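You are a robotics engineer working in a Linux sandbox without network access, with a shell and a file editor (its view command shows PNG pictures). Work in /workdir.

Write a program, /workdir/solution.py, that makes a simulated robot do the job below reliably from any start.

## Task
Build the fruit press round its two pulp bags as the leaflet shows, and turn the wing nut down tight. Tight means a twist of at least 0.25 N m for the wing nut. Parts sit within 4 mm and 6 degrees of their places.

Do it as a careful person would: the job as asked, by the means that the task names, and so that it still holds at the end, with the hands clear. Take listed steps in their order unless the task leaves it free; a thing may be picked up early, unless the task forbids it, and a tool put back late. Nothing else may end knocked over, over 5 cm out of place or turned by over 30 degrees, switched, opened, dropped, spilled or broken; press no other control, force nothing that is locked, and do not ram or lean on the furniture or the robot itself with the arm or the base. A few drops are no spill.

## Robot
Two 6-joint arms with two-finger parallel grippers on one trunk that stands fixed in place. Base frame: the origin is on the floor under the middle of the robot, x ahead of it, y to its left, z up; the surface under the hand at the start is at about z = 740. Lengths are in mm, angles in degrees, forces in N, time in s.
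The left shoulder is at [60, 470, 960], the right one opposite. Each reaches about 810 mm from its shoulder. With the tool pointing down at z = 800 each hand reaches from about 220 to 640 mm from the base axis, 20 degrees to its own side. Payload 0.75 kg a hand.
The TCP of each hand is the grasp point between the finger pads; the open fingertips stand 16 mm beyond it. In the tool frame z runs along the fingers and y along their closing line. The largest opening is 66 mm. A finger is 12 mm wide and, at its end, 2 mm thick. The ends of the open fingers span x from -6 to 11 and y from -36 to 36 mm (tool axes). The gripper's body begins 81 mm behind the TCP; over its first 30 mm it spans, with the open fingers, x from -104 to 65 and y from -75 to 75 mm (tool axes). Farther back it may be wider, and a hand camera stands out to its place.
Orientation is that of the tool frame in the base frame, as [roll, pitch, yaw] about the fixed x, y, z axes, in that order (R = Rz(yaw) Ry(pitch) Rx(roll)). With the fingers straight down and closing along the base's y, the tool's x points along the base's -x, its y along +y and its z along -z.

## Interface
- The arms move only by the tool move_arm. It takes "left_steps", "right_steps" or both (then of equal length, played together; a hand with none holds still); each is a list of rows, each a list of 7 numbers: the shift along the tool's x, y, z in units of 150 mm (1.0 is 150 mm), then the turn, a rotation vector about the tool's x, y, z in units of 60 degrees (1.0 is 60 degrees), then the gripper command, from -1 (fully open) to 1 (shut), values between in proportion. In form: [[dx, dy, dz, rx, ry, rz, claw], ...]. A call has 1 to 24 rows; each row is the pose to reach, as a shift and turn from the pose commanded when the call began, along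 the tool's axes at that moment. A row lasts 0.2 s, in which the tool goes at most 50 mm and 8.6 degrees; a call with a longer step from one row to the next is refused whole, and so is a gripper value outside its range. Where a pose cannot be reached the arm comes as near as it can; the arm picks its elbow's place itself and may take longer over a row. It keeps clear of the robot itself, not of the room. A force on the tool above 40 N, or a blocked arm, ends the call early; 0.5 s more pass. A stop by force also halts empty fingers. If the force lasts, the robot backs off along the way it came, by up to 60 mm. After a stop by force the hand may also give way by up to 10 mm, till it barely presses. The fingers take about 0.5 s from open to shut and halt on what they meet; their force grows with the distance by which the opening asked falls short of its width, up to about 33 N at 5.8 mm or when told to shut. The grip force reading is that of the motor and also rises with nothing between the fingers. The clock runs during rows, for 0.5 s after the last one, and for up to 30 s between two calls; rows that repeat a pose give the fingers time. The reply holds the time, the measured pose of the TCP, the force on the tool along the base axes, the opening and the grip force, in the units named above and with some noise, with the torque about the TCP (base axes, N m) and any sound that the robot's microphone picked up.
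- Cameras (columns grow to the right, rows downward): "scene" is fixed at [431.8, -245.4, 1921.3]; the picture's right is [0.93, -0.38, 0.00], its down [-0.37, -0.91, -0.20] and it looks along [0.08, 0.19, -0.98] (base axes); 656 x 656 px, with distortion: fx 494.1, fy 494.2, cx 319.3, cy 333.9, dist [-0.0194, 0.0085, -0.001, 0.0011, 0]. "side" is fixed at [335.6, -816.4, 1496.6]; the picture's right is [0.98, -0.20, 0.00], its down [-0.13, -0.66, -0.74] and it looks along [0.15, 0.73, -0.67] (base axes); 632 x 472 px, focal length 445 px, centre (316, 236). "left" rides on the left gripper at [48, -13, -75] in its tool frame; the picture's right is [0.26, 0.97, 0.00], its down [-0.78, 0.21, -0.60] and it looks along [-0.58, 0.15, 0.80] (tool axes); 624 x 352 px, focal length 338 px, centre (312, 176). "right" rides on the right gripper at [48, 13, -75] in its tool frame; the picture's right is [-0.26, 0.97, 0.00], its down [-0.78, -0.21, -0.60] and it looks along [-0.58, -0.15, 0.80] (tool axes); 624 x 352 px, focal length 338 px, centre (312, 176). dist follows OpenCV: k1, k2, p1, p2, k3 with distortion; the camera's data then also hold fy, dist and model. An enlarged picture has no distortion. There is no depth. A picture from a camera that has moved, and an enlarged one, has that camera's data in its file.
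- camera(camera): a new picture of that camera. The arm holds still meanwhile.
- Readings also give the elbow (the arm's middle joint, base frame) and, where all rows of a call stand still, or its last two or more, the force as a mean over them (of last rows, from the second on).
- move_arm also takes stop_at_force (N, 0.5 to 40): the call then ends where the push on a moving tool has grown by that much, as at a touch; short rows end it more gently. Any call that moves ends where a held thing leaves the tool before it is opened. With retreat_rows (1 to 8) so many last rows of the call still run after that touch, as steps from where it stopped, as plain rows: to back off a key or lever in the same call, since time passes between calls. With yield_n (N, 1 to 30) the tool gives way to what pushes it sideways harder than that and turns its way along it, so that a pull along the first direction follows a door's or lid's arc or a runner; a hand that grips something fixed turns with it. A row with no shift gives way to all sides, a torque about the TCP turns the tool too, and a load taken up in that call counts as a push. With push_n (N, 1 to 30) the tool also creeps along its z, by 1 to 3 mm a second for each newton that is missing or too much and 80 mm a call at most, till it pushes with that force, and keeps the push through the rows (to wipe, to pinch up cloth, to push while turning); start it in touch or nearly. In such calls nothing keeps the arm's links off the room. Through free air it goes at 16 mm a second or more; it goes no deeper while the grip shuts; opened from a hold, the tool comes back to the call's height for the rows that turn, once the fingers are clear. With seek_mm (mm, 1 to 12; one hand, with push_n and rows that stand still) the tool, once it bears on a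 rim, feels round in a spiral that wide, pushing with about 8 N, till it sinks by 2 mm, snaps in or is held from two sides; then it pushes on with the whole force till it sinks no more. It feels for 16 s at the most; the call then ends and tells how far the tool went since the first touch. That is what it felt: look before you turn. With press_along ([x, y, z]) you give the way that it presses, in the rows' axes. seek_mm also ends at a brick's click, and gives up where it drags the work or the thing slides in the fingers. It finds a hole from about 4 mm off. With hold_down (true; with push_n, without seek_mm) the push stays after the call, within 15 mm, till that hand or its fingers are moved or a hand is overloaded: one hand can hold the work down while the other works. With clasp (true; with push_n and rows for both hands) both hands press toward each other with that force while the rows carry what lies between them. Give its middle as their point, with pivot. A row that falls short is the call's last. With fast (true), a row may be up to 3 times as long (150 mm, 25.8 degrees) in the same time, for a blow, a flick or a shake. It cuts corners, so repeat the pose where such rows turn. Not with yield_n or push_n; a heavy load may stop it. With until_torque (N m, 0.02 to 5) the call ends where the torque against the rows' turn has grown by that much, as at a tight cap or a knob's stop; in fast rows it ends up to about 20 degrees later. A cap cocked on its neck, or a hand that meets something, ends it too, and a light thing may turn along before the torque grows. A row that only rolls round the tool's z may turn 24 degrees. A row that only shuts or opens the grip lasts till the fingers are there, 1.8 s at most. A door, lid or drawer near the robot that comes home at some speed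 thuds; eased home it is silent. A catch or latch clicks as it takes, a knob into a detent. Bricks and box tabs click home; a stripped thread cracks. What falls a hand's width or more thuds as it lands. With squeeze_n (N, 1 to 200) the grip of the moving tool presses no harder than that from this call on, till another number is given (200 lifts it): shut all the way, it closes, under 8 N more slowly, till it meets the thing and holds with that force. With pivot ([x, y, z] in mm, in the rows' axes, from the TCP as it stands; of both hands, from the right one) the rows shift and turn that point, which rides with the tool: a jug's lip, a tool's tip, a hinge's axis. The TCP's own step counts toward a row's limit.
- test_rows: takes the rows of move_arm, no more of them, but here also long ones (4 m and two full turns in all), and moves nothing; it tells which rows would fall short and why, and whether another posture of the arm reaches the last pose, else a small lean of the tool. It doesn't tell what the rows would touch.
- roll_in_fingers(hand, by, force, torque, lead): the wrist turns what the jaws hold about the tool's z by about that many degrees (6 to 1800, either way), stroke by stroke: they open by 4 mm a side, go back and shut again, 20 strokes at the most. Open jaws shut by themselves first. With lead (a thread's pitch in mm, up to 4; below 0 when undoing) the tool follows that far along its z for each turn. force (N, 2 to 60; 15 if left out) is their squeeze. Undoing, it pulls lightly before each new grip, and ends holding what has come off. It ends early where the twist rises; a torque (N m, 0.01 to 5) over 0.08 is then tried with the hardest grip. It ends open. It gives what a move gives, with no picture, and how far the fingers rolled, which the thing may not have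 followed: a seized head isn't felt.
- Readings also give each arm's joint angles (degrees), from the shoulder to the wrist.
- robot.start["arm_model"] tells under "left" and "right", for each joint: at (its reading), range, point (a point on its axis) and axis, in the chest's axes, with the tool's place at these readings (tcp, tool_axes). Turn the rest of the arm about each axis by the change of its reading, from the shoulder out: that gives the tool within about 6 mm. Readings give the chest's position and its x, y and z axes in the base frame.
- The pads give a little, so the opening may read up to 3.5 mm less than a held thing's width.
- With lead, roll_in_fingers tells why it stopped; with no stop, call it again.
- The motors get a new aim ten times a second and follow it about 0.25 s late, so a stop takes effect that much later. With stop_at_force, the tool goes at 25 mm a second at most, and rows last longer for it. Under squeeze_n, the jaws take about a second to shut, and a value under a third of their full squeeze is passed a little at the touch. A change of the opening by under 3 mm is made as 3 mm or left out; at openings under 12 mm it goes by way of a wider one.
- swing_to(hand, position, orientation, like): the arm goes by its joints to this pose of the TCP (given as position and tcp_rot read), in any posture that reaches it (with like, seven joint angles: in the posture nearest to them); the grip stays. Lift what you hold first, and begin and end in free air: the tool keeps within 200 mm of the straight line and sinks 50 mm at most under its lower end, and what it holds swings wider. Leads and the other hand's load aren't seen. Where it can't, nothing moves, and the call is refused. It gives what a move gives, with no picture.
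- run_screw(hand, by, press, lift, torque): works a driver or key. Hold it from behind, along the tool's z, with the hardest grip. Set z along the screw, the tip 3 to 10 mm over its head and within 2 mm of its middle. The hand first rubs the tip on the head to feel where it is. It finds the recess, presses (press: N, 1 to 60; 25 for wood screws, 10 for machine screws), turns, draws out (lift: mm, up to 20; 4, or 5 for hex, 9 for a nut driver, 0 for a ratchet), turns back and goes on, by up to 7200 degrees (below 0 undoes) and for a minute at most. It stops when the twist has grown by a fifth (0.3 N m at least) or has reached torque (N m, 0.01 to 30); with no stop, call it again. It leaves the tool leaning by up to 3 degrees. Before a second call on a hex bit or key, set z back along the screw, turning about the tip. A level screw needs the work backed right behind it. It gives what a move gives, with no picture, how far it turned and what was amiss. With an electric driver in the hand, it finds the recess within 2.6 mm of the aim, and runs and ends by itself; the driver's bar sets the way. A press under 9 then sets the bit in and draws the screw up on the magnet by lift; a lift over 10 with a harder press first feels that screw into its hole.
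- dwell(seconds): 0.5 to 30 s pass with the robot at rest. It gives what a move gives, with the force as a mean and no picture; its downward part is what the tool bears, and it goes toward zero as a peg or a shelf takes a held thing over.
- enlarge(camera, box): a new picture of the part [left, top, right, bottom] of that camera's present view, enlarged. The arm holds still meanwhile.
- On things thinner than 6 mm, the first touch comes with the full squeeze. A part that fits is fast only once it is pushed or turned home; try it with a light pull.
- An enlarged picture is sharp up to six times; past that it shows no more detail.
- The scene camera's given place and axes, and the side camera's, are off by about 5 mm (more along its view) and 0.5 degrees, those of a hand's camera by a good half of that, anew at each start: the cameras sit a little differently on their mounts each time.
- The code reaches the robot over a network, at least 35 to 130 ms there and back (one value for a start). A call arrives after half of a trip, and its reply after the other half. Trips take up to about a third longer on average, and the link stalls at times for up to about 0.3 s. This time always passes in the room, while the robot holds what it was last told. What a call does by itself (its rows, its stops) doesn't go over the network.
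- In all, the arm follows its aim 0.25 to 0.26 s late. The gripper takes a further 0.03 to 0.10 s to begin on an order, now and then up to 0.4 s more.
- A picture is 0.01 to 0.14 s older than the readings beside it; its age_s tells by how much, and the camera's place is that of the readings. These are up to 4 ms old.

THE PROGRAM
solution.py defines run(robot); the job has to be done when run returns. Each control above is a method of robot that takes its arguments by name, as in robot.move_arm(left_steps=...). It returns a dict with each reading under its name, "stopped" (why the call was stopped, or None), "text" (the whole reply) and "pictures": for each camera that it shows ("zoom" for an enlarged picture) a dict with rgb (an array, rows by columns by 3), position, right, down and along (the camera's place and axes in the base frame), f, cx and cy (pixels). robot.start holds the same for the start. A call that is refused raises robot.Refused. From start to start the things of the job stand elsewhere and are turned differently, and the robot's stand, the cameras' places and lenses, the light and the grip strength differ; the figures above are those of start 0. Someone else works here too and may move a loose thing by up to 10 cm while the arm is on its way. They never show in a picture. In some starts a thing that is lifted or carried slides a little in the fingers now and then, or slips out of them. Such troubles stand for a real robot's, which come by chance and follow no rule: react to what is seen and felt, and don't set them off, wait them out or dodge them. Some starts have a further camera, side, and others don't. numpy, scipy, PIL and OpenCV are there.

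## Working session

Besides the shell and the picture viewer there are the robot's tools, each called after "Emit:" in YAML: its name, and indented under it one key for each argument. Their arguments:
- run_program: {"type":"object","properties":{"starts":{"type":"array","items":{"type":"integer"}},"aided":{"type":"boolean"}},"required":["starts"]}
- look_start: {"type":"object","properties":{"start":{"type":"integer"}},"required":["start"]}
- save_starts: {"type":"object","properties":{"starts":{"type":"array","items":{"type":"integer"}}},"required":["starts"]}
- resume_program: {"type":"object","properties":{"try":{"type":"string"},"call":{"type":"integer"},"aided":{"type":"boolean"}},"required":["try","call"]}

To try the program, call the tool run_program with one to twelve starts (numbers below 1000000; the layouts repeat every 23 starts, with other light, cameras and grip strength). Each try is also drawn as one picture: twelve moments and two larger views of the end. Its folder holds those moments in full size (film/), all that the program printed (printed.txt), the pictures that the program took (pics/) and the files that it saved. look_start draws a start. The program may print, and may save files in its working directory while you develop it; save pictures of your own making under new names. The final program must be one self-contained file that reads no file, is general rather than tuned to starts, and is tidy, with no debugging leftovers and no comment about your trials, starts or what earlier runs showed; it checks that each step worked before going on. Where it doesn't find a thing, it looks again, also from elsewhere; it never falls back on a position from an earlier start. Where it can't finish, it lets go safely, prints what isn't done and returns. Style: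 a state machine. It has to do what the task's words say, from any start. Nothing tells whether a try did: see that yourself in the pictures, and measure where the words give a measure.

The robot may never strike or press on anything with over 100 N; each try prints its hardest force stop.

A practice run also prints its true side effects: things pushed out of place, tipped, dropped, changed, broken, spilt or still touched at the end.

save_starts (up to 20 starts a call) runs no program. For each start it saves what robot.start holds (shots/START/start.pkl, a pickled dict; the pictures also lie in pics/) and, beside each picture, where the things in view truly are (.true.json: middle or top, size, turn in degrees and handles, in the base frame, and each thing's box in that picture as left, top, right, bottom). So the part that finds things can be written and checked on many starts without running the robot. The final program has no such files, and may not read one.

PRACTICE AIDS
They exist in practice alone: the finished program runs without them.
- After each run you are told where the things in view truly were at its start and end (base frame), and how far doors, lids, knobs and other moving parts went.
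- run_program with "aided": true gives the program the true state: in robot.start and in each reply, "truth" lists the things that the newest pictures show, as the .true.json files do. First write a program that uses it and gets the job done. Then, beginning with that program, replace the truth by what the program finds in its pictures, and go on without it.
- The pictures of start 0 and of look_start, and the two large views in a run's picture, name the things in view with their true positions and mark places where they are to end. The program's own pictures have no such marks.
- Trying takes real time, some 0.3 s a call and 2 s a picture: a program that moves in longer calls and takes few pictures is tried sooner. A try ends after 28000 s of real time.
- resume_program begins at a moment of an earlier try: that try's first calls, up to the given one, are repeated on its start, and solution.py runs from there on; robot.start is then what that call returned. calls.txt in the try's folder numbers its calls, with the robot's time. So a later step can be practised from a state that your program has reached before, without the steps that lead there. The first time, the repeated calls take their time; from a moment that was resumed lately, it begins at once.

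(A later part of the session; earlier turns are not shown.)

View /workdir/tmp/a.png

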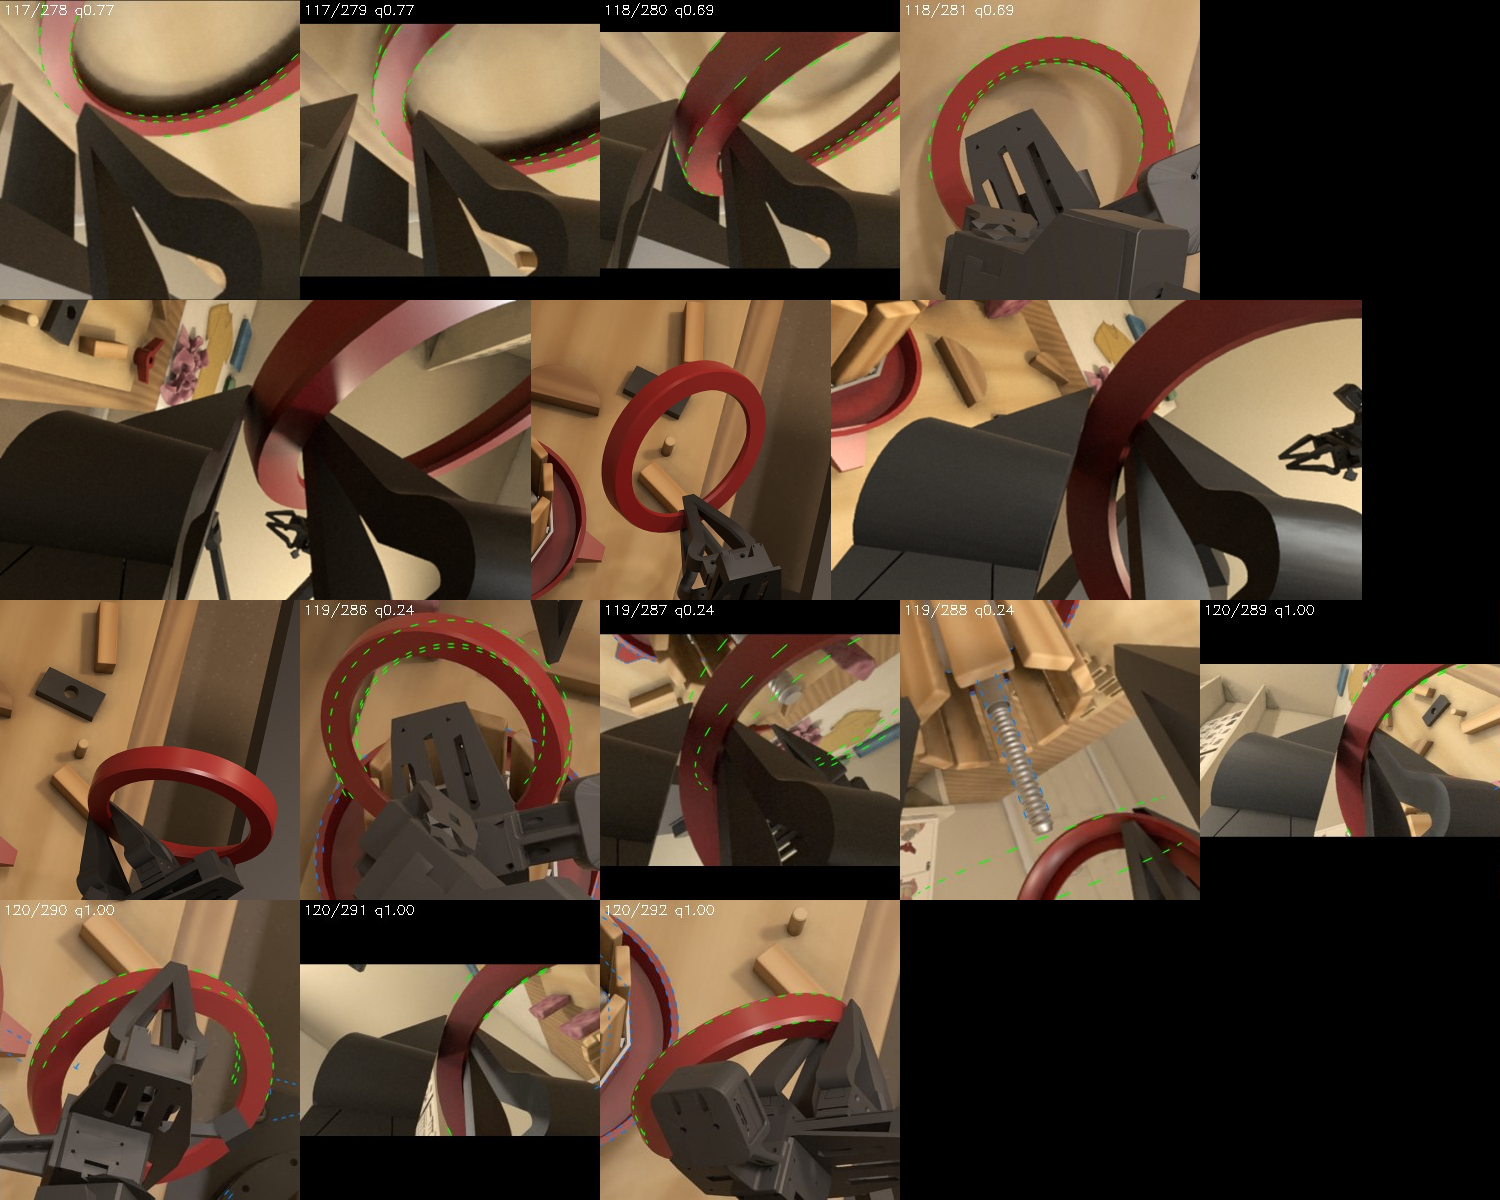

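```bash
cd /workdir && wc -l src/*.py && cat build.sh && cat src/45_arm.py
```

```text
   296 src/10_geometry.py
    20 src/20_kit.py
   151 src/25_parts.py
   347 src/30_vision.py
   144 src/35_finder.py
   202 src/40_arm_model.py
   240 src/45_arm.py
   403 src/50_planner.py
   153 src/52_nudging.py
    19 src/55_leaflet.py
   188 src/60_cell.py
   331 src/70_skills.py
   136 src/75_nut.py
   218 src/80_machine.py
  2848 total
#!/bin/bash
# usage: build.sh [extra dev files]; lib.py = the sources alone, solution.py = sources + extras
cd /workdir; cat src/*.py > lib.py; cat lib.py "$@" > solution.py


# ---------------------------------------------------------------- driving an arm

def read_pose(reply, hand):
    return pose(Rotation.from_euler("xyz", reply[f"{hand}_tcp_rot"], degrees=True).as_matrix(), reply[f"{hand}_position"])


class Slack:
    """How far the soft joints come to rest from their aim: they sag under weight and stick within a band.

    A Kalman filter for each joint follows an offset and the width of that band.
    """
    SAG = np.array([0, 0.135, 0.11, 0.2, 0.1, 0.2])
    SOFTNESS = np.degrees(1 / np.array([65, 120, 150, 20, 60, 15]))
    NOISE = np.array([0.07, 0.14, 0.22, 0.14, 0.2, 0.25])
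    DRIFT = np.array([0.0003, 0.002, 0.002, 0.001, 0.001, 0.001])

    def __init__(self, hand):
        self.hand, self.weight = hand, 0.0
        self.state = np.column_stack([np.zeros(6), [0.12, 0.85, 0.35, 0.33, 0.33, 0.2]])
        self.covariance = np.array([spread([sigma, sigma]) for sigma in self.NOISE])

    def carry(self, weight):
        self.covariance[:, 0, 0] += (self.SOFTNESS * [0, 2, 1, 0.3, 0.5, 0.1] * (weight - self.weight)) ** 2
        self.weight = weight

    def ways(self, change):
        return np.clip(change / self.NOISE, -1, 1)

    def lag(self, q, change):
        """Reading minus aim, at the end of a change of the joints."""
        own = gravity(self.hand, q)
        sag = self.SAG * own + self.SOFTNESS * (gravity(self.hand, q, self.weight) - own)
        return sag + self.state[:, 0] - self.state[:, 1] * self.ways(change)

    def strain(self, q, force):
        """How far beyond the readings q the joints have to aim to exert a force (base frame)."""
        return self.SOFTNESS * np.degrees((force[..., None, :] @ jacobian(self.hand, q)[..., :3, :])[..., 0, :]) / 1000

    def learn(self, aim, q, change, travel):
        self.covariance[:, 0, 0] += np.minimum(self.DRIFT * travel, self.NOISE) ** 2 + (0.25 * self.NOISE) ** 2
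        row = np.column_stack([np.ones(6), -self.ways(change)])
        gain = (self.covariance @ row[..., None])[..., 0]
        variance = (gain * row).sum(1) + self.NOISE ** 2
        moved = np.abs(change) > self.NOISE
        self.state += gain * (moved * (q - aim - self.lag(q, change)) / variance)[:, None]
        self.covariance -= gain[:, :, None] * gain[:, None] * (moved / variance)[:, None, None]


class Arm:
    """One arm with its gripper and camera. What it holds is load, a Part whose pose is in the tool frame."""

    def __init__(self, robot, hand):
        self.robot, self.hand = robot, hand
        self.aim = read_pose(robot.start, hand)
        self.calibration = Calibration(hand, inv(self.aim) @ camera_pose(robot.start["pictures"][hand]))
        self.slack, self.claw, self.load, self.width, self.push = Slack(hand), -1.0, None, 0.0, 0 * Z
        self.sample = View.of(robot.start["pictures"][hand], np.eye(4))
        self.read(robot.start)

    def read(self, reply):
        rough = np.delete(reply[f"{self.hand}_joint angles"], 2)
        self.q = joints_near(self.hand, rough, read_pose(reply, self.hand))
        self.opening = reply[f"{self.hand}_opening"]

    @property
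    def tool(self):
        return self.calibration.tool(self.q)

    @property
    def shoulder(self):
        return self.calibration.frames(self.q)[0][:3, 3]

    @property
    def parked(self):
        return np.abs(joints_near(self.hand, self.q, self.aim) - PARKED).max() < 5

    @property
    def held(self):
        """The load where it is in the world."""
        return Part(self.load.kind, self.tool @ self.load.pose)

    def hold(self, load):
        self.load = load
        self.slack.carry(load.kind.weight if load else 0.0)

    def solids(self, q=None, opening=None):
        """The arm's bodies, without its load."""
        frames = self.calibration.frames(self.q if q is None else q)
        hand = finger_solids(self.opening if opening is None else opening) + HAND_SOLID
        return hand.at(frames[6]) + FOREARM_SOLID.at(frames[2]) + UPPER_ARM_SOLID.at(frames[1])

    def room(self, q, obstacles, most=30.0):
        """How far the hand, its load and the forearm are from the obstacles at the readings q."""
        frames = self.calibration.frames(q)
        points = [hand_points(frames[6], self.opening), apply(frames[2], FOREARM_BALLS[:, :3])]
        radii = [HAND_BALLS[:, 3], FOREARM_BALLS[:, 3]]
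        if self.load:
            points.append(apply(frames[6] @ self.load.pose, self.load.kind.dots))
            radii.append(np.zeros(len(self.load.kind.dots)))
        return obstacles.gap(np.concatenate(points, -2), np.concatenate(radii), most).min(-1)

    def joints(self, T, near):
        """The readings for a tool pose, in the wrist posture of the readings near."""
        both = self.calibration.joints(T)
        apart = np.nan_to_num(np.abs(both - near).max(-1), nan=np.inf)
        if apart.min() > 90:
            raise OutOfReach(f"a pose is out of the {self.hand} arm's reach")
        return both[apart.argmin()]

    def follow(self, tools, near):
        """The readings for a row of tool poses, beginning near the readings given."""
        return list(itertools.accumulate(tools, lambda q, T: self.joints(T, q), initial=near))[1:]

    def swing(self, *stops):
        """Goes through the readings stops by the joints."""
        aims = [joints_near(self.hand, self.q, self.aim)]
        for before, q in zip([self.q, *stops], stops):
            aim, last = q - self.slack.lag(q, q - before), aims[-1]
            if last[4] * aim[4] < 0:
                parts = (last[4] - np.sign(last[4]) * np.array([14, -14])) / (last[4] - aim[4])
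                near, far = last + np.outer(parts.clip(0, 1), aim - last)
                self.play(forward(self.hand, np.vstack([aims, self.leg(last, near)])[1:]))
                self.pass_straight_wrist(near, far)
                aims = [far]
            aims += [*self.leg(aims[-1], aim), aim]
        self.play(forward(self.hand, np.array(aims[1:])))
        if (np.abs(self.q - stops[-1]) > [25, 12, 12, 12, 12, 25]).any():
            raise Trouble(f"the {self.hand} arm did not get where it was sent")

    def leg(self, start, end):
        """Joint angles from start to end, in steps that a row can make."""
        way = forward(self.hand, np.linspace(start, end, 41))
        steps = np.linalg.norm(twist(inv(way[:-1]) @ way[1:]).reshape(-1, 2, 3), axis=2)
        return np.linspace(start, end, int(max((40 * steps / [46, 8]).max(), np.abs(end - start).max() / 12)) + 2)[1:]

    def pass_straight_wrist(self, start, end):
        """Bends the wrist over to its other side, which tool poses alone do not make sure of."""
        T = forward(self.hand, end)
        try:
            reply = self.robot.swing_to(hand=self.hand, position=T[:3, 3].tolist(), like=np.insert(end, 2, 0).tolist(),
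                                        orientation=Rotation.from_matrix(T[:3, :3]).as_euler("xyz", degrees=True).tolist())
        except self.robot.Refused:
            self.play(forward(self.hand, self.leg(start, end)))
        else:
            self.conclude(reply, T)

    def conclude(self, reply, aim):
        """Takes in the reply to a move; after a stop the arm aims at where it is."""
        self.read(reply)
        self.aim = forward(self.hand, self.q) if reply["stopped"] else aim
        if reply["stopped"]:
            raise Stopped(f"the {self.hand} arm stopped: {reply['stopped']}")

    def play(self, aims, **options):
        """Sends the tool through aims (base frame), one for each row."""
        rows = int(max(np.linalg.norm(twist(inv(self.aim) @ aims[0]).reshape(2, 3), axis=1) / [48, 8.3])) + 1
        aims = np.vstack([between(self.aim, aims[0], np.arange(1, rows + 1) / rows), aims[1:]])
        for some in np.split(aims, range(24, len(aims), 24)):
            steps = np.c_[twist(inv(self.aim) @ some) / [150, 150, 150, 60, 60, 60], np.full(len(some), self.claw)]
            self.conclude(self.robot.move_arm(**{f"{self.hand}_steps": steps.tolist()}, **options), some[-1])

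    def glide(self, *tools, pace=14.0, spin=4.0, free=True, forces=None, **options):
        """Moves the tool on straight lines through world poses, by up to pace mm and spin degrees a row.
        Free: it touches nothing. forces: what it is to exert at each of the poses."""
        path, changes, pushes, here = [self.q], [], [self.push], self.tool
        for T, force in zip(tools, np.broadcast_to(0.0 if forces is None else forces, (len(tools), 3))):
            step, first = twist(inv(here) @ T), len(path) - 1
            count = int((np.linalg.norm([step[:3], step[3:], force - pushes[-1]], axis=1) / [pace, spin, 2.5]).max()) + 1
            pushes += list(np.linspace(pushes[-1], force, count + 1)[1:])
            for stop in between(here, T, np.arange(1, count + 1) / count):
                path.append(self.joints(stop, path[-1]))
                changes.append(path[-1] - path[max(first, len(path) - 1 - int(20 / pace + 1))])
            here = T
        q = np.array(path[1:])
        aims = q - self.slack.lag(q, np.array(changes)) + self.slack.strain(q, pushes[1:] @ self.calibration.base[:3, :3])
        self.push = 0 * Z
        self.play(forward(self.hand, np.vstack([aims, aims[-1]])), **options)
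        self.push = pushes[-1]
        if free and forces is None:
            self.slack.learn(aims[-1], self.q, changes[-1], np.abs(path[-1] - path[0]).sum())

    def miss(self, T, point):
        """Where a point (tool frame) is, from where it would be with the tool at T."""
        return (self.tool - T)[:3] @ np.append(point, 1)

    def settle(self, T, point, tolerance, tries=4, height=0.4):
        """Aims at T again until a point (tool frame) is near enough; height tells how much its height counts."""
        for _ in range(tries):
            if np.linalg.norm(self.miss(T, point) * [1, 1, height]) < tolerance:
                break
            self.glide(T)

    def lower(self, T, point):
        """Lowers the tool to T, pushing a little where it stays high; tells whether a point (tool frame) got there."""
        push = 0.0
        for _ in range(3):
            self.glide(shift(-push * Z) @ T, pace=7, free=False)
            miss = self.miss(T, point)
            if not 2.5 < miss[2] < 9:
                break
            push += min(miss[2], 5)
        return miss[2] < 3.5 and np.hypot(*miss[:2]) < 7

    def set_jaws(self, opening):
        claw, aims = float(np.clip(1 - 2 * opening / FULL_OPENING, -1, 1)), np.array([self.aim] * 2)
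        if claw != self.claw or abs(opening - self.opening) > 3:
            self.claw = claw
            try:
                self.play(aims, squeeze_n=200)
            except Stopped:
                self.play(aims)

    def sight(self, tool, opening, part, cover):
        """How many stretches of a part's edges the camera would see with the tool at a pose."""
        self.sample.T, self.sample.cover = tool @ self.calibration.mount, finger_solids(opening).grown(2).at(tool)
        return self.sample.shown(part.edges, cover + part.core).sum()

    def picture(self, cover=Solids()):
        """A view from the hand's camera, placed by the calibration."""
        picture = self.robot.camera(camera=self.hand)["pictures"][self.hand]
        self.q = joints_near(self.hand, self.q, camera_pose(picture) @ inv(self.calibration.given_mount))
        view = View.of(picture, np.eye(4))
        view.q, view.opening, view.others = self.q, self.opening, cover
        return self.place(view)

    def place(self, view):
        """Gives one of this arm's views the pose that the calibration expects."""
        view.T, view.doubt = self.calibration.expect(view.q)
        view.cover = finger_solids(view.opening).grown(2).at(self.calibration.tool(view.q)) + view.others
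        return view

    def calibrate(self, view, built, cover=Solids()):
        """Learns from the fixed things in one of this arm's views; tells whether it showed them clearly."""
        fit = locate_camera(self.place(view), built, cover)
        if fit:
            self.calibration.learn(view.q, view.T, fit.information)
            view.cover = finger_solids(view.opening).grown(2).at(view.T @ inv(self.calibration.mount)) + view.others
        return fit is not None
```

```bash
cd /workdir && cat src/40_arm_model.py src/50_planner.py
```

```text
# ---------------------------------------------------------------- the arms' geometry

HANDS = ("left", "right")
SIDE = {"left": 1, "right": -1}
OTHER = {"left": "right", "right": "left"}
OFFSET, UPPER_ARM, FOREARM, HAND = 59.55, 300.0, 300.0, 199.75
LOWEST = np.array([-175, -103, 21, -177, -103, -177.0])
HIGHEST = np.array([175, 70, 177, 177, 125, 177.0])
PARKED = np.array([0, -60, 122, 0, 112, 0.0])
FULL_OPENING = 66.0
TRUNK = Solids.union([Solids.box((-250, 212), (-620, 620), (700, 866)),
                      *(Solids.prism(circle(100, 8) + (60, y), 830, 1010) for y in (-470, 470))])


def links(hand, q):
    """The frames of the six joints and of the tool, in the robot's base frame."""
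    side = SIDE[hand]
    T = shift((60, 470 * side, 960))
    frames = []
    for joint, (step, axis) in enumerate((((0, 0, 0), -side * Z), ((0, 0, 0), Y), ((OFFSET, 0, UPPER_ARM), Y),
                                          ((0, 0, 0), -side * X), ((FOREARM, 0, 0), Y), ((0, 0, 0), -side * X))):
        T = T @ pose(rot(np.multiply.outer(q[..., joint] - 90 * (joint == 2), axis)), step)
        frames.append(T)
    return frames + [T @ pose(rot(90 * Y), HAND * X)]


def forward(hand, q):
    return links(hand, q)[-1]


def axes(hand, frames):
    """The direction and a point of each joint's axis."""
    signs = (-SIDE[hand], 1, 1, -SIDE[hand], 1, -SIDE[hand])
    return (np.stack([s * T[..., :3, c] for T, s, c in zip(frames, signs, (2, 1, 1, 0, 1, 0))], -2),
            np.stack([T[..., :3, 3] for T in frames[:6]], -2))


def jacobian(hand, q):
    """Shift of the TCP and turn of the tool for one degree of each joint, along the base axes."""
    frames = links(hand, q)
    axis, point = axes(hand, frames)
    lever = np.radians(np.cross(axis, frames[-1][..., None, :3, 3] - point))
    return np.concatenate([lever, axis], -1).swapaxes(-1, -2)


def gravity(hand, q, load=0.0):
    """The torque (N m) of the links' weight and of a load (kg) at the TCP about each joint."""
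    frames = links(hand, q)
    axis, point = axes(hand, frames)
    torque = np.zeros(q.shape)
    for joint, mass, place in ((1, 0.79, (21, 0, 226)), (3, 0.73, (187, 0, 0)), (5, 0.96, (103, 0, 18)),
                               (5, load, (HAND, 0, 0))):
        lever = apply(frames[joint], np.array([place], float)) - point
        moment = lever[..., 0] * axis[..., 1] - lever[..., 1] * axis[..., 0]
        torque[..., :joint + 1] += 9.81e-3 * mass * moment[..., :joint + 1]
    return torque


def inverse(hand, T):
    """Both wrist postures (second last axis) for tool poses in the base frame; NaN beyond reach."""
    side = -SIDE[hand]
    wrist = T[..., :3, 3] - HAND * T[..., :3, 2] - (60, -470 * side, 960)
    span, upper = np.linalg.norm(wrist, axis=-1), np.hypot(OFFSET, UPPER_ARM)
    crook = np.arctan2(OFFSET, UPPER_ARM)
    waist = np.arctan2(wrist[..., 1], wrist[..., 0])
    with np.errstate(invalid="ignore"):
        shoulder = (np.arccos(wrist[..., 2] / span) - crook
                    - np.arccos((upper ** 2 + span ** 2 - FOREARM ** 2) / (2 * upper * span)))
        elbow = np.pi + crook - np.arccos((upper ** 2 + FOREARM ** 2 - span ** 2) / (2 * upper * FOREARM))
    forearm = (rot(np.multiply.outer(np.degrees(waist), Z))
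               @ rot(np.multiply.outer(np.degrees(shoulder + elbow) - 90, Y)))
    M = forearm.swapaxes(-1, -2) @ T[..., :3, :3] @ rot(-90 * Y)
    return np.degrees(np.stack([np.stack([
        side * waist, shoulder, elbow, side * np.arctan2(flip * M[..., 1, 0], -flip * M[..., 2, 0]),
        flip * np.arccos(np.clip(M[..., 0, 0], -1, 1)), side * np.arctan2(flip * M[..., 0, 1], flip * M[..., 0, 2]),
    ], -1) for flip in (1, -1)], -2))


def joints_near(hand, q, T):
    """The joint angles close to q that give the tool pose T (base frame)."""
    for _ in range(3):
        now, J = forward(hand, q), jacobian(hand, q)
        error = np.append(T[:3, 3] - now[:3, 3], twist(T @ inv(now))[3:])
        q = q + np.linalg.solve(J.T @ J + 0.002 * np.eye(6), J.T @ error)
    return q


class Calibration:
    """Where an arm truly is for its joint readings, learnt from the poses that its camera finds.

    The unknowns are the pose of the arm's base, an offset of each joint, how far the joints
    bend under weight, and the camera's seat on the hand.
    """
    SIGMAS = np.array([11, 11, 4, 0.5, 0.5, 0.9, 0.6, 0.6, 0.8, 3.5, 2.2, 4.5, 0.02, 0.03, 0.1, 0.1,
                       3, 3, 3, 0.35, 0.35, 0.35])
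    SCATTER = spread([0.35] * 3 + [0.08] * 3)

    def __init__(self, hand, mount):
        self.hand, self.base, self.given_mount = hand, np.eye(4), mount
        self.values = np.zeros(len(self.SIGMAS))
        self.covariance = spread(self.SIGMAS)
        self.sightings = []

    def placement(self, values):
        shoulder = shift((60, 470 * SIDE[self.hand], 960))
        return self.base @ shoulder @ motion(values[..., :6]) @ inv(shoulder)

    def bend(self, q, values):
        softness = np.zeros(values.shape[:-1] + (6,))
        softness[..., 1:5] = values[..., 12:16]
        return values[..., 6:12] + softness * (gravity(self.hand, q) - [0, 7, 4, 0, 0, 0])

    @property
    def mount(self):
        return self.given_mount @ motion(self.values[16:])

    def frames(self, q):
        placement = self.placement(self.values)
        return [placement @ T for T in links(self.hand, q + self.bend(q, self.values))]

    def tool(self, q):
        return self.frames(q)[-1]

    def joints(self, T):
        """The readings (two wrist postures) at which the tool has the world pose T; NaN where it cannot."""
        q = inverse(self.hand, inv(self.placement(self.values)) @ T)
        q = (q - self.bend(q, self.values) + 180) % 360 - 180
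        return np.where(((q > LOWEST) & (q < HIGHEST)).all(-1, keepdims=True), q, np.nan)

    def camera(self, q):
        """The camera's poses at the readings q, and how they change with each unknown."""
        values = self.values + 1e-3 * np.vstack([np.zeros(len(self.values)), np.eye(len(self.values))])[:, None]
        T = (self.placement(values) @ forward(self.hand, q + self.bend(q, values))
             @ self.given_mount @ motion(values[..., 16:]))
        return T[0], twist(inv(T[0]) @ T[1:]).transpose(1, 2, 0) / 1e-3

    def expect(self, q):
        """The camera's pose at the readings q, with its covariance."""
        T, J = self.camera(q[None])
        return T[0], J[0] @ self.covariance @ J[0].T + self.SCATTER

    def learn(self, q, T, information):
        weight = information @ np.linalg.inv(np.eye(6) + self.SCATTER @ information)
        self.sightings = self.sightings[:10] + self.sightings[10:][-40:] + [(q, T, weight)]
        readings, found, weights = map(np.array, zip(*self.sightings))
        prior = np.linalg.inv(spread(self.SIGMAS))
        for step in range(3):
            T, J = self.camera(readings)
            error = twist(inv(T) @ found)[..., None]
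            misfit = error.swapaxes(1, 2) @ weights @ error
            weighted = J.swapaxes(1, 2) @ weights / (1 + misfit * (step > 0) / 20)
            self.covariance = np.linalg.inv((weighted @ J).sum(0) + prior)
            self.values = self.values + self.covariance @ ((weighted @ error).sum(0)[:, 0] - prior @ self.values)


# ---------------------------------------------------------------- the hands' shape

# The outline of a finger: for each z, from and to which x it goes and its outer face beyond the pad's.
FINGER = np.array([(16, 0.5, 10.5, 2), (0, -6, 11.5, 9), (-35, -19, 17, 23), (-62, -27, 28, 26), (-78, -20, 22, 26)])
FINGER_SLANT = 0.085
PAD = np.array([5.5, 0, 11])


def finger_points(zs, across):
    """Points on the inner and outer face of the finger on the +y side, with the jaws shut."""
    low, high, outer = (np.interp(-zs, -FINGER[:, 0], FINGER[:, i]) for i in (1, 2, 3))
    return np.array([(x, y, z) for z, a, b, o in zip(zs, low, high, outer)
                     for x in np.linspace(a, b, across) for y in (FINGER_SLANT * (16 - z), o)])


FINGER_SOLID = Solids.union(Solids.hull(finger_points(FINGER[i:i + 2, 0], 2)) for i in range(len(FINGER) - 1))
HAND_SOLID = Solids.union([Solids.box((-33, 30), (-75, 75), (-106, -78)), Solids.box((-104, -33), (-22, 22), (-130, -85)),
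                           Solids.box((-36, 30), (-38, 38), (-215, -106)), Solids.box((25, 65), (-25, 25), (-92, -69))])
FOREARM_SOLID = Solids.box((0, FOREARM + 20), (-32, 32), (-32, 32))
UPPER_ARM_SOLID = Solids.box((-40, 80), (-45, 45), (-60, UPPER_ARM + 30))


def finger_solids(opening):
    finger = FINGER_SOLID.at(shift(opening / 2 * Y))
    return finger + finger.at(np.diag([1.0, -1, 1, 1]))


def fill_hand():
    """Balls that fill a gripper with a margin: x, y, z, radius and the side of the jaw that they ride on."""
    dots = np.vstack([finger_points(np.array([16, 10, 3, -5.0]), 2), finger_points(np.array([-14, -24, -34.0]), 3),
                      finger_points(np.array([-46, -58, -70.0]), 4)])
    balls = [(x, side * y, z, 0.5 + 0.05 * (16 - z), side) for x, y, z in dots for side in (1, -1)]
    balls += [(x, y, -92, 21, 0) for x in (-17, 14) for y in np.linspace(-63, 63, 7)]
    balls += [(x, y, z, 22, 0) for x, z in ((-89, -99), (-92, -117), (-70, -107)) for y in (-9, 9)]
    balls += [(53, y, -80, 18, 0) for y in (-13, 13)]
    return np.array(balls + [(-45, 0, -116, 22, 0), (-5, 0, -120, 33, 0), (0, 0, -155, 47, 0), (0, 0, -195, 41, 0)])


HAND_BALLS = fill_hand()
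FOREARM_BALLS = np.array([(x, 0, 0, 38) for x in range(0, 281, 40)], float)


def hand_points(tools, opening):
    """The middles of a gripper's balls, for tool poses and openings."""
    return apply(tools, HAND_BALLS[:, :3] + np.multiply.outer(opening / 2, np.outer(HAND_BALLS[:, 4], Y)))


# ---------------------------------------------------------------- planning moves

# How far each finger stands off a part before taking it from the bench or the other hand, and after letting it go.
STAND_OFF, RECEIVING, LET_GO = 5.0, 8.0, 2.5
# What it costs if the other hand, or the same one, has to take a part anew.
PASSING, RETAKING = 5.0, 11.0
LIFT = np.array([0, -1.0, 0, 0, 0, 0])


def comfort(q):
    """Zero for an easy posture, less near a straight elbow or wrist or a joint's end, -inf for none."""
    elbow, wrist = q[..., 2], np.abs(q[..., 4])
    spare = np.minimum(q - LOWEST, HIGHEST - q).min(-1)
    strain = np.maximum(45 - elbow, 0) / 7 + np.maximum(30 - wrist, 0) / 5 + np.maximum(15 - spare, 0) / 5
    return np.where((spare > 5) & (wrist > 12), -strain, -np.inf)


def postures(arm, tools):
    """The joint angles along short tool paths (path, stop) in both wrist postures, and each path's comfort."""
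    q = arm.calibration.joints(tools)
    return q, np.where((np.abs(np.diff(q, axis=1)) > 50).any((1, 3)), -np.inf, comfort(q).min(1))


def hand_room(tools, openings, obstacles, most=5.0):
    """How far a gripper is from the obstacles; its fingertips may brush the ground."""
    points = hand_points(tools, openings)
    ground = GROUND.gap(points, HAND_BALLS[:, 3], most).min(-1)
    return np.minimum(obstacles.gap(points, HAND_BALLS[:, 3], most).min(-1), 4 + 2 * ground)


def appraise(arm, tools, openings, obstacles):
    """A score for each short tool path (path, stop), with the joint angles at its first stop."""
    q, ease = postures(arm, tools)
    ease = ease - 0.002 * np.abs(np.nan_to_num(q[:, 0] - arm.q)).max(-1)
    openings, room = np.broadcast_to(openings, tools.shape[:2]), np.where(np.isfinite(ease).any(1), 5.0, 0.0)
    for stop in range(tools.shape[1]):
        live = room > 0
        room[live] = np.minimum(room[live], hand_room(tools[live, stop], openings[live, stop], obstacles))
    return np.where(room > 0, ease.max(1) + room, -np.inf), q[np.arange(len(q)), 0, ease.argmax(1)]


def ranked(scores, most):
    """The indices of the best finite scores."""
    order = np.argsort(-scores)[:most]
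    return order[np.isfinite(scores[order])]


class Way:
    """A way out of a tight spot: two shifts from it, and the joint angles at the spot and after each shift."""

    def __init__(self, shifts, q, score):
        self.shifts, self.q, self.score = shifts, q, score

    def outward(self, tool):
        return shift(self.shifts) @ tool


def way_out(arm, tool, q, opening, obstacles, liked, load=None, fit=lambda shifts: True):
    """The roomiest Way from a tool pose whose shifts are fit, in one of the liked directions if they are free;
    None if there is none."""
    posture, obstacles = int(q[4] < 0), obstacles + GROUND
    points, radii = hand_points(tool, opening), HAND_BALLS[:, 3]
    if load:
        points = np.vstack([points, apply(tool @ load.pose, load.kind.dots)])
        radii = np.append(radii, np.zeros(len(load.kind.dots)))
    sunk = np.minimum(obstacles.gap(points, radii, 0), 0)
    first_choice = [[35 * way, 70 * way] for way in unit(liked)]
    others = [[50 * way, 115 * way] for way in unit([*liked, *(AROUND[::2] + 3 * Z)])]
    others += [[35 * way, 70 * way] for way in unit([*(AROUND + 0.3 * Z), *(AROUND + 1.3 * Z)])]
    others += [[far * way + 2 * Z, (far + 10) * way + 56 * Z] for far in (28, 65) for way in AROUND]
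    for shifts in (np.array(first_choice), np.array(others)):
        first, last = shifts[:, :1], shifts[:, 1:]
        stops = np.hstack([first * [[0.15], [0.4], [0.7], [1]], first + (last - first) * [[0.3], [0.65], [1]]])
        angles, ease = postures(arm, shift(np.hstack([0 * first, stops])) @ tool)
        live = np.nonzero(np.isfinite(ease[:, posture]))[0]
        for stop in (1, 3):
            live = live[(obstacles.gap(points + stops[live, stop, None], radii, 0) - sunk).min(-1) > -1]
        gaps = (obstacles.gap(points + stops[live][:, :, None], radii, 25) - sunk).min(-1)
        wanted = 1 + 0.3 * np.linalg.norm(stops[live], axis=2)
        scores = 4 * (np.minimum(gaps / wanted, 1).mean(1) - 1) + 0.3 * ease[live, posture] - 0.2 * live / len(shifts)
        for i in ranked(np.where((gaps.min(1) > -1) & (gaps[:, -1] > 12), scores, -np.inf), 10):
            if fit(shifts[live[i]]):
                return Way(shifts[live[i]], angles[live[i], [0, 4, 7], posture], scores[i])
    return None


def passable(arm, corners, obstacles):
    """Whether the arm stays clear between postures; near the ends it may be as close as it is there."""
    q = np.vstack([np.linspace(a, b, int(np.abs(b - a).max() / 3) + 2) for a, b in zip(corners, corners[1:])])
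    room = arm.room(q, obstacles)
    along = np.append(0, np.cumsum(np.abs(np.diff(q, axis=0)) @ [8, 8, 6, 2, 3, 1]))
    needed = [end - 2 + 0.08 * np.maximum(far - 150, 0) for end, far in ((room[0], along), (room[-1], along[-1] - along))]
    return (room >= np.minimum(26, np.minimum(*needed))).all() and ((q > LOWEST) & (q < HIGHEST)).all()


def clearings(arm, q, obstacles):
    """Postures near q, with more room, that the arm reaches without coming closer to anything."""
    steps = np.random.default_rng(0).normal(size=(90, 6)) * [7, 6, 9, 9, 9, 9] + 9 * LIFT
< truncated lines 303-335 >
...ble else 0
    best = q.reshape(-1, 6)[ranked(scores.ravel(), 400)]
    for some in np.array_split(best, 10):
        for q in some[arm.room(some, obstacles + GROUND) > 24]:
            return q
    return None


# ---------------------------------------------------------------- planning grasps

class Grasps:
    """The tool's poses in a part's frame that take hold of it: poses[twin, grasp], with widths and merits."""

    def __init__(self, kind):
        def frame(axis, middle):
            across = unit(np.cross(axis, np.roll(axis, 1)))
            return pose(np.column_stack([across, axis, np.cross(across, axis)]), middle)

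        rows = [(frame(axis, middle) @ turn(Y, lean) @ turn(Z, flip) @ shift(-PAD - shallow * Z), width, merit - shallow / 2)
                for axis, middle, width, merit in kind.pinches
                for lean in range(0, 360, kind.lean) for flip in (0, 180) for shallow in (0, 3)]
        poses, widths, merits = map(np.array, zip(*rows))
        key = np.einsum("tgij,ij->tg", kind.twins[:, None] @ poses, np.sqrt(np.arange(2, 18)).reshape(4, 4)).min(0)
        keep = np.isin(np.arange(len(key)), np.unique(key.round(4), return_index=True)[1])
        keep &= kind.solids.gap(hand_points(poses, widths + 2 * STAND_OFF), HAND_BALLS[:, 3], 1).min(1) > 0
        keep &= kind.solids.distance(hand_points(poses, widths), 1).min(1) > -1.5
        self.poses, self.widths, self.merits = kind.twins[:, None] @ poses[keep], widths[keep], merits[keep]

    @staticmethod
    @functools.cache
    def of(kind):
        return Grasps(kind)


class Job:
    """A place for a part: any of some goals. entry: how high above it the part is still free. drops: the
    heights above it at which the part may be let go, with their merits. play: how far off it may be aimed."""

    def __init__(self, kind, goals, entry, drops, play):
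        self.kind, self.goals, self.entry, self.drops, self.play = kind, goals.reshape(-1, 4, 4), entry, drops, play

    def at(self, T):
        return Job(self.kind, T @ self.goals, self.entry, self.drops, self.play)

    @property
    def middle(self):
        return self.goals[0, :3, 3]

    @property
    def poised(self):
        return self.entry + 4

    def appraise(self, arm, tools, widths, drop, obstacles):
        """Scores and joint angles for the tool poses that hold the part at a goal, letting go at the height drop."""
        heights = [drop, self.poised, (drop + self.poised) / 2][:2 + (self.poised - drop > 40)]
        openings = np.reshape(widths, (-1, 1)) + 2 * LET_GO * (np.arange(len(heights)) == 0)
        return appraise(arm, shift(np.outer(heights, Z)) @ tools[:, None], openings, obstacles)

    def values(self, arm, obstacles):
        """How good each of the kind's grasps is for this job."""
        grasps = Grasps.of(self.kind)
        tools = (self.goals[:, None, None] @ grasps.poses).reshape(-1, 4, 4)
        widths, values = np.resize(grasps.widths, len(tools)), np.full(len(tools), -np.inf)
        for drop, merit in self.drops:
            left = values < merit + 3
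            values[left] = np.maximum(values[left], self.appraise(arm, tools[left], widths[left], drop, obstacles)[0] + merit)
        return values.reshape(-1, len(grasps.widths)).max(0) + grasps.merits


class Taking:
    """How an arm takes a part: the tool in the part's frame as it comes (approach) and once the jaws have
    squared the part (grasp), the opening before and the width after, and the way in. taker is the arm
    that is to take the part anew before it goes into the press, if any."""

    def __init__(self, arm, part, approach, grasp, opening, width, q, score, taker=None):
        self.arm, self.part, self.approach, self.grasp = arm, part, approach, grasp
        self.opening, self.width, self.q, self.score, self.taker = opening, width, q, score, taker
        self.way = None

    @property
    def tool(self):
        return self.part.pose @ self.approach

    def find_way(self, obstacles):
        """Plans a way in on which the hand's camera has the part in view."""
        def in_view(shifts):
            return min(self.arm.sight(tool, self.opening, self.part, obstacles) for tool in shift(shifts) @ self.tool) >= 10

        self.way = way_out(self.arm, self.tool, self.q, self.opening, obstacles + self.part.solids, backward(self.tool),
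                           fit=in_view)
        return self.way is not None


class Putting:
    """How an arm sets a part down: the goal, the height of letting go, and the ways in and out."""

    def __init__(self, goal, drop, way_in, way_back, score):
        self.goal, self.drop, self.way_in, self.way_back, self.score = goal, drop, way_in, way_back, score


def pointing(azimuths, pitch, flip):
    """Tool orientations that point inward from some azimuths, pitched down, with the closing line level."""
    return turn(Z, azimuths) @ turn(Y, -90 - pitch) @ turn(Z, flip)


def backward(tool):
    """The directions in which open fingers best come and go; the first keeps the work in the camera's view."""
    return [0.35 * tool[:3, 0] - tool[:3, 2], -tool[:3, 2], Z]


def plan_putting(arm, load, width, job, obstacles):
    """The best Putting for a load as it is held; None if there is none."""
    goals, options = (job.goals[:, None] @ load.kind.twins).reshape(-1, 4, 4), []
    for drop, merit in job.drops:
        scores, q = job.appraise(arm, goals @ inv(load.pose), width, drop, obstacles)
        options += [(scores[i] + merit, goals[i], drop, q[i]) for i in ranked(scores, 3)]
    for score, goal, drop, q in sorted(options, key=lambda option: -option[0])[:5]:
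        low, high = shift([drop * Z, job.poised * Z]) @ goal @ inv(load.pose)
        way_in = way_out(arm, high, q, width, obstacles, [Z], load)
        way_back = way_in and way_out(arm, low, q, width + 2 * LET_GO, obstacles + load.kind.solids.at(goal), backward(low))
        if way_back:
            return Putting(goal, drop, way_in, way_back, score + way_in.score)
    return None


def laying(arm, kind, rest, obstacles):
    """A Job that lays a part on any free spot of the mat, as in the pose rest."""
    spots = np.array(list(itertools.product(range(-170, 70, 45), SIDE[arm.hand] * np.arange(150, 400, 45), [0])))
    goals = (shift(spots)[:, None] @ turn(Z, np.arange(0, 360, 30)) @ rest).reshape(-1, 4, 4)
    points = apply(goals, kind.outline)
    room = np.where(GROUND.distance(points * [1, 1, 0] + (MAT - 1) * Z, 1).max(1) < 0, obstacles.distance(points).min(1), 0)
    return Job(kind, goals[np.argsort(-room)[:max(12, min(120, (room > 25).sum()))]], 8, [(0, 0), (4, -2), (8, -6)], 3.0)


def plan_passing(giver, load, width, taker, values, obstacles):
    """Where a giver holds its load for the taker (readings), and the taker's Taking; None if there is no way."""
    grasps = Grasps.of(load.kind)
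    twin, index = np.nonzero(np.broadcast_to(values > values.max() - 6, grasps.poses.shape[:2]))
    tools, openings = load.pose @ grasps.poses[twin, index], grasps.widths[index] + 2 * RECEIVING
    hand, room = finger_solids(width + 2 * STAND_OFF) + HAND_SOLID, np.full(len(tools), 8.0)
    for back, away in ((0, 0), (25, 0), (0, 25), (60, 0), (0, 60)):
        live = room > 2
        points = hand_points(shift(away * Z) @ tools[live] @ shift(-back * Z), openings[live])
        room[live] = np.minimum(room[live], hand.gap(points, HAND_BALLS[:, 3], 8).min(1))
    worth = np.where(room > 2, values[index] + 0.6 * room - 2 * tools[:, 2, 2], -np.inf)

    spots = apply(giver.calibration.base, np.array(list(itertools.product((330, 380), (-70, 0, 70), (920, 1000)))))
    turns = (turn(Z, -SIDE[giver.hand] * np.arange(-20, 141, 20))[:, None, None]
             @ turn(Y, np.arange(60, 181, 20))[:, None] @ turn(Z, np.arange(0, 360, 30))).reshape(-1, 4, 4)
    holds = shift(np.resize(spots, (len(turns) + 1, 3))[np.random.default_rng(0).permutation(len(turns))]) @ turns
    holds = holds @ shift(-load.middle)
    q_giver, ease = postures(giver, holds[:, None] @ shift([0 * Z, -60 * Z]))
    ease = ease - 0.006 * np.abs(np.nan_to_num(q_giver[:, 0] - giver.q)).max(-1)
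    good = ranked(ease.max(1), len(holds))
    good = good[(hand_room(holds[good], width, obstacles, 25) > 24)
                & (obstacles.distance(apply(holds[good] @ load.pose, load.kind.outline), 30).min(1) > 25)]
    holds, q_giver, ease = holds[good], q_giver[good, 0, ease[good].argmax(1)], ease[good].max(1)

    for i in ranked(worth, 40)[::4]:
        scores, q_taker = appraise(taker, holds[:, None] @ tools[i] @ shift([0 * Z, -60 * Z]), openings[i], obstacles.grown(15))
        scores = scores + ease - 0.002 * holds[:, 2, 3]
        for k in ranked(scores, 3):
            grasp = grasps.poses[twin[i], index[i]]
            taking = Taking(taker, Part(load.kind, holds[k] @ load.pose), grasp, grasp, openings[i],
                            grasps.widths[index[i]], q_taker[k], values[index[i]])
            if taking.find_way(obstacles + giver.solids(q_giver[k], width)):
                return q_giver[k], taking
    return None


def plan_lending(giver, load, width, taker, values, obstacles):
    """A passing after which the giver can take the part back with a grasp of good value; None if there is none."""
    passing = plan_passing(giver, load, width, taker, Grasps.of(load.kind).merits, obstacles)
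    lent = passing and Part(load.kind, inv(passing[1].grasp))
    return passing if passing and plan_passing(taker, lent, passing[1].width, giver, values, obstacles) else None


def plan_showing(arm, obstacles):
    """Two tool poses in free air in which the scene camera sees a load from the side, and the readings at the first."""
    spots = np.array(list(itertools.product((330, 380), SIDE[arm.hand] * np.array([20, 120]), (1040, 1090))))
    turns = turn(Z, -SIDE[arm.hand] * np.arange(0, 91, 30))[:, None, None] @ turn(Y, 100) @ turn(
        Z, np.array([(90, 40), (90, 140), (-90, -40), (-90, -140)]))
    paths = (arm.calibration.base @ shift(spots)[:, None, None, None] @ turns).reshape(-1, 2, 4, 4)
    scores, q = appraise(arm, paths, arm.opening, obstacles)
    scores = scores + obstacles.distance(paths[:, 0, :3, 3], 130) / 10
    if not np.isfinite(scores.max()):
        raise Trouble(f"the {arm.hand} arm has no room to show what it holds")
    return paths[scores.argmax()], q[scores.argmax()]


def fallen(part):
    """Whether a part is a bag that lies on its flat or its round side, where it is too wide for the jaws."""
    return part.kind is BAG and abs(part.pose[2, 2]) < 0.4 and abs(part.pose[2, 0]) > 0.75


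def pinned(part, obstacles):
    """Whether something lies on a part or stands over it."""
    points = apply(part.pose, part.kind.dots)
    sunk = np.minimum(obstacles.distance(points, 0), 0)
    return (obstacles.distance(points + 9 * Z, 0) - sunk).min() < -2


def pick_options(arm, part, obstacles, yaw, lean, stand_off):
    """For each grasp of a part, the best way to come at it: score, tool pose, twin, opening and joint angles.

    The hand comes turned about the vertical by yaw, and leaning toward its shoulder by lean.
    """
    grasps, skew = Grasps.of(part.kind), np.hypot(yaw, lean)
    tools = part.pose @ grasps.poses
    if skew:
        outward = part.middle - arm.shoulder
        pinches = tools @ shift(PAD)
        pinches[..., :3, :3] = rot(lean * unit(np.cross(outward, Z))) @ rot(yaw * Z) @ pinches[..., :3, :3]
        tools, obstacles = pinches @ shift(-PAD), obstacles + part.solids
    openings = np.minimum(grasps.widths + 2 * stand_off + 0.5 * skew, FULL_OPENING)
    scores, q = appraise(arm, tools.reshape(-1, 1, 4, 4) @ shift([0 * Z, -25 * Z]),
                         np.tile(openings, len(tools))[:, None], obstacles)
    scores = scores.reshape(tools.shape[:2])
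    best = scores.argmax(0), np.arange(len(openings))
    return (scores[best] - 0.12 * abs(yaw) - 0.2 * abs(lean), tools[best], grasps.poses[best],
            openings, q.reshape(tools.shape[:2] + (6,))[best])


SQUARE = [(0, 0, STAND_OFF)]
ASKEW = [(0, 0, 3)] + [(yaw, lean, 3) for yaw in (0, -13, 13, -26, 26) for lean in (0, 12, 24, -12, -24) if yaw or lean]


def likeness(tools, others):
    """How many of the other tool poses are much like each of the tools."""
    return sum((np.linalg.norm(tools[..., :3, 3] - T[:3, 3], axis=-1) < 20) & (np.abs(tools[..., :3, 1] @ T[:3, 1]) > 0.9)
               & (tools[..., :3, 2] @ T[:3, 2] > 0.95) for T in others)


def plan_picking(arms, parts, job, values, surroundings, failures, styles):
    """The best Taking of one of the parts that lets the job be done, if need be by way of the other hand
    or by taking the part anew with the same one.

    values[arm] rates the grasps for the job; surroundings(part) gives the obstacles without that part;
    failures are tool poses that did not work. Parts beside the press go first, while they can be got at.
    """
    grasps, options, best = Grasps.of(job.kind), [], max(value.max() for value in values.values())
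    for part, (arm, other), style in itertools.product(parts, (arms, arms[::-1]), styles):
        if np.linalg.norm(part.middle - arm.shoulder) > 830 or fallen(part):
            continue
        obstacles = surroundings(part)
        scores, tools, squared, openings, q = pick_options(arm, part, obstacles, *style)
        beside = np.hypot(*part.middle[:2]) < 200 and part.middle[0] > -60
        scores = scores + 12 * min(part.quality, 0.62) - 10 * pinned(part, obstacles) - 7 * likeness(tools, failures) + 6 * beside
        for taker, total in ((None, scores + values[arm]),
                             (other, scores + grasps.merits + values[other].max() - PASSING),
                             (arm, scores + grasps.merits + best - RETAKING)):
            options += [Taking(arm, part, inv(part.pose) @ tools[i], squared[i], openings[i], grasps.widths[i], q[i],
                               total[i], taker) for i in ranked(total, 18)[::3]]
    for taking in sorted(options, key=lambda taking: -taking.score)[:40]:
        arm, taker, obstacles = taking.arm, taking.taker, surroundings(taking.part)
        load = Part(job.kind, inv(taking.grasp))
        then = laying(arm, job.kind, job.kind.rests[0], obstacles) if taker is arm else job
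        if (taking.find_way(obstacles)
                and way_out(arm, taking.tool, taking.q, taking.width, obstacles, [Z], Part(job.kind, inv(taking.approach)))
                and (plan_passing(arm, load, taking.width, taker, values[taker], obstacles) if taker not in (None, arm)
                     else plan_putting(arm, load, taking.width, then, obstacles))):
            return taking
    return None


def plan_taking(*task):
    """A square Taking if there is a good one, else the better of that and a skewed one."""
    square = plan_picking(*task, SQUARE)
    if square and square.score > 3:
        return square
    return max(filter(None, (square, plan_picking(*task, ASKEW))), key=lambda taking: taking.score, default=None)
```

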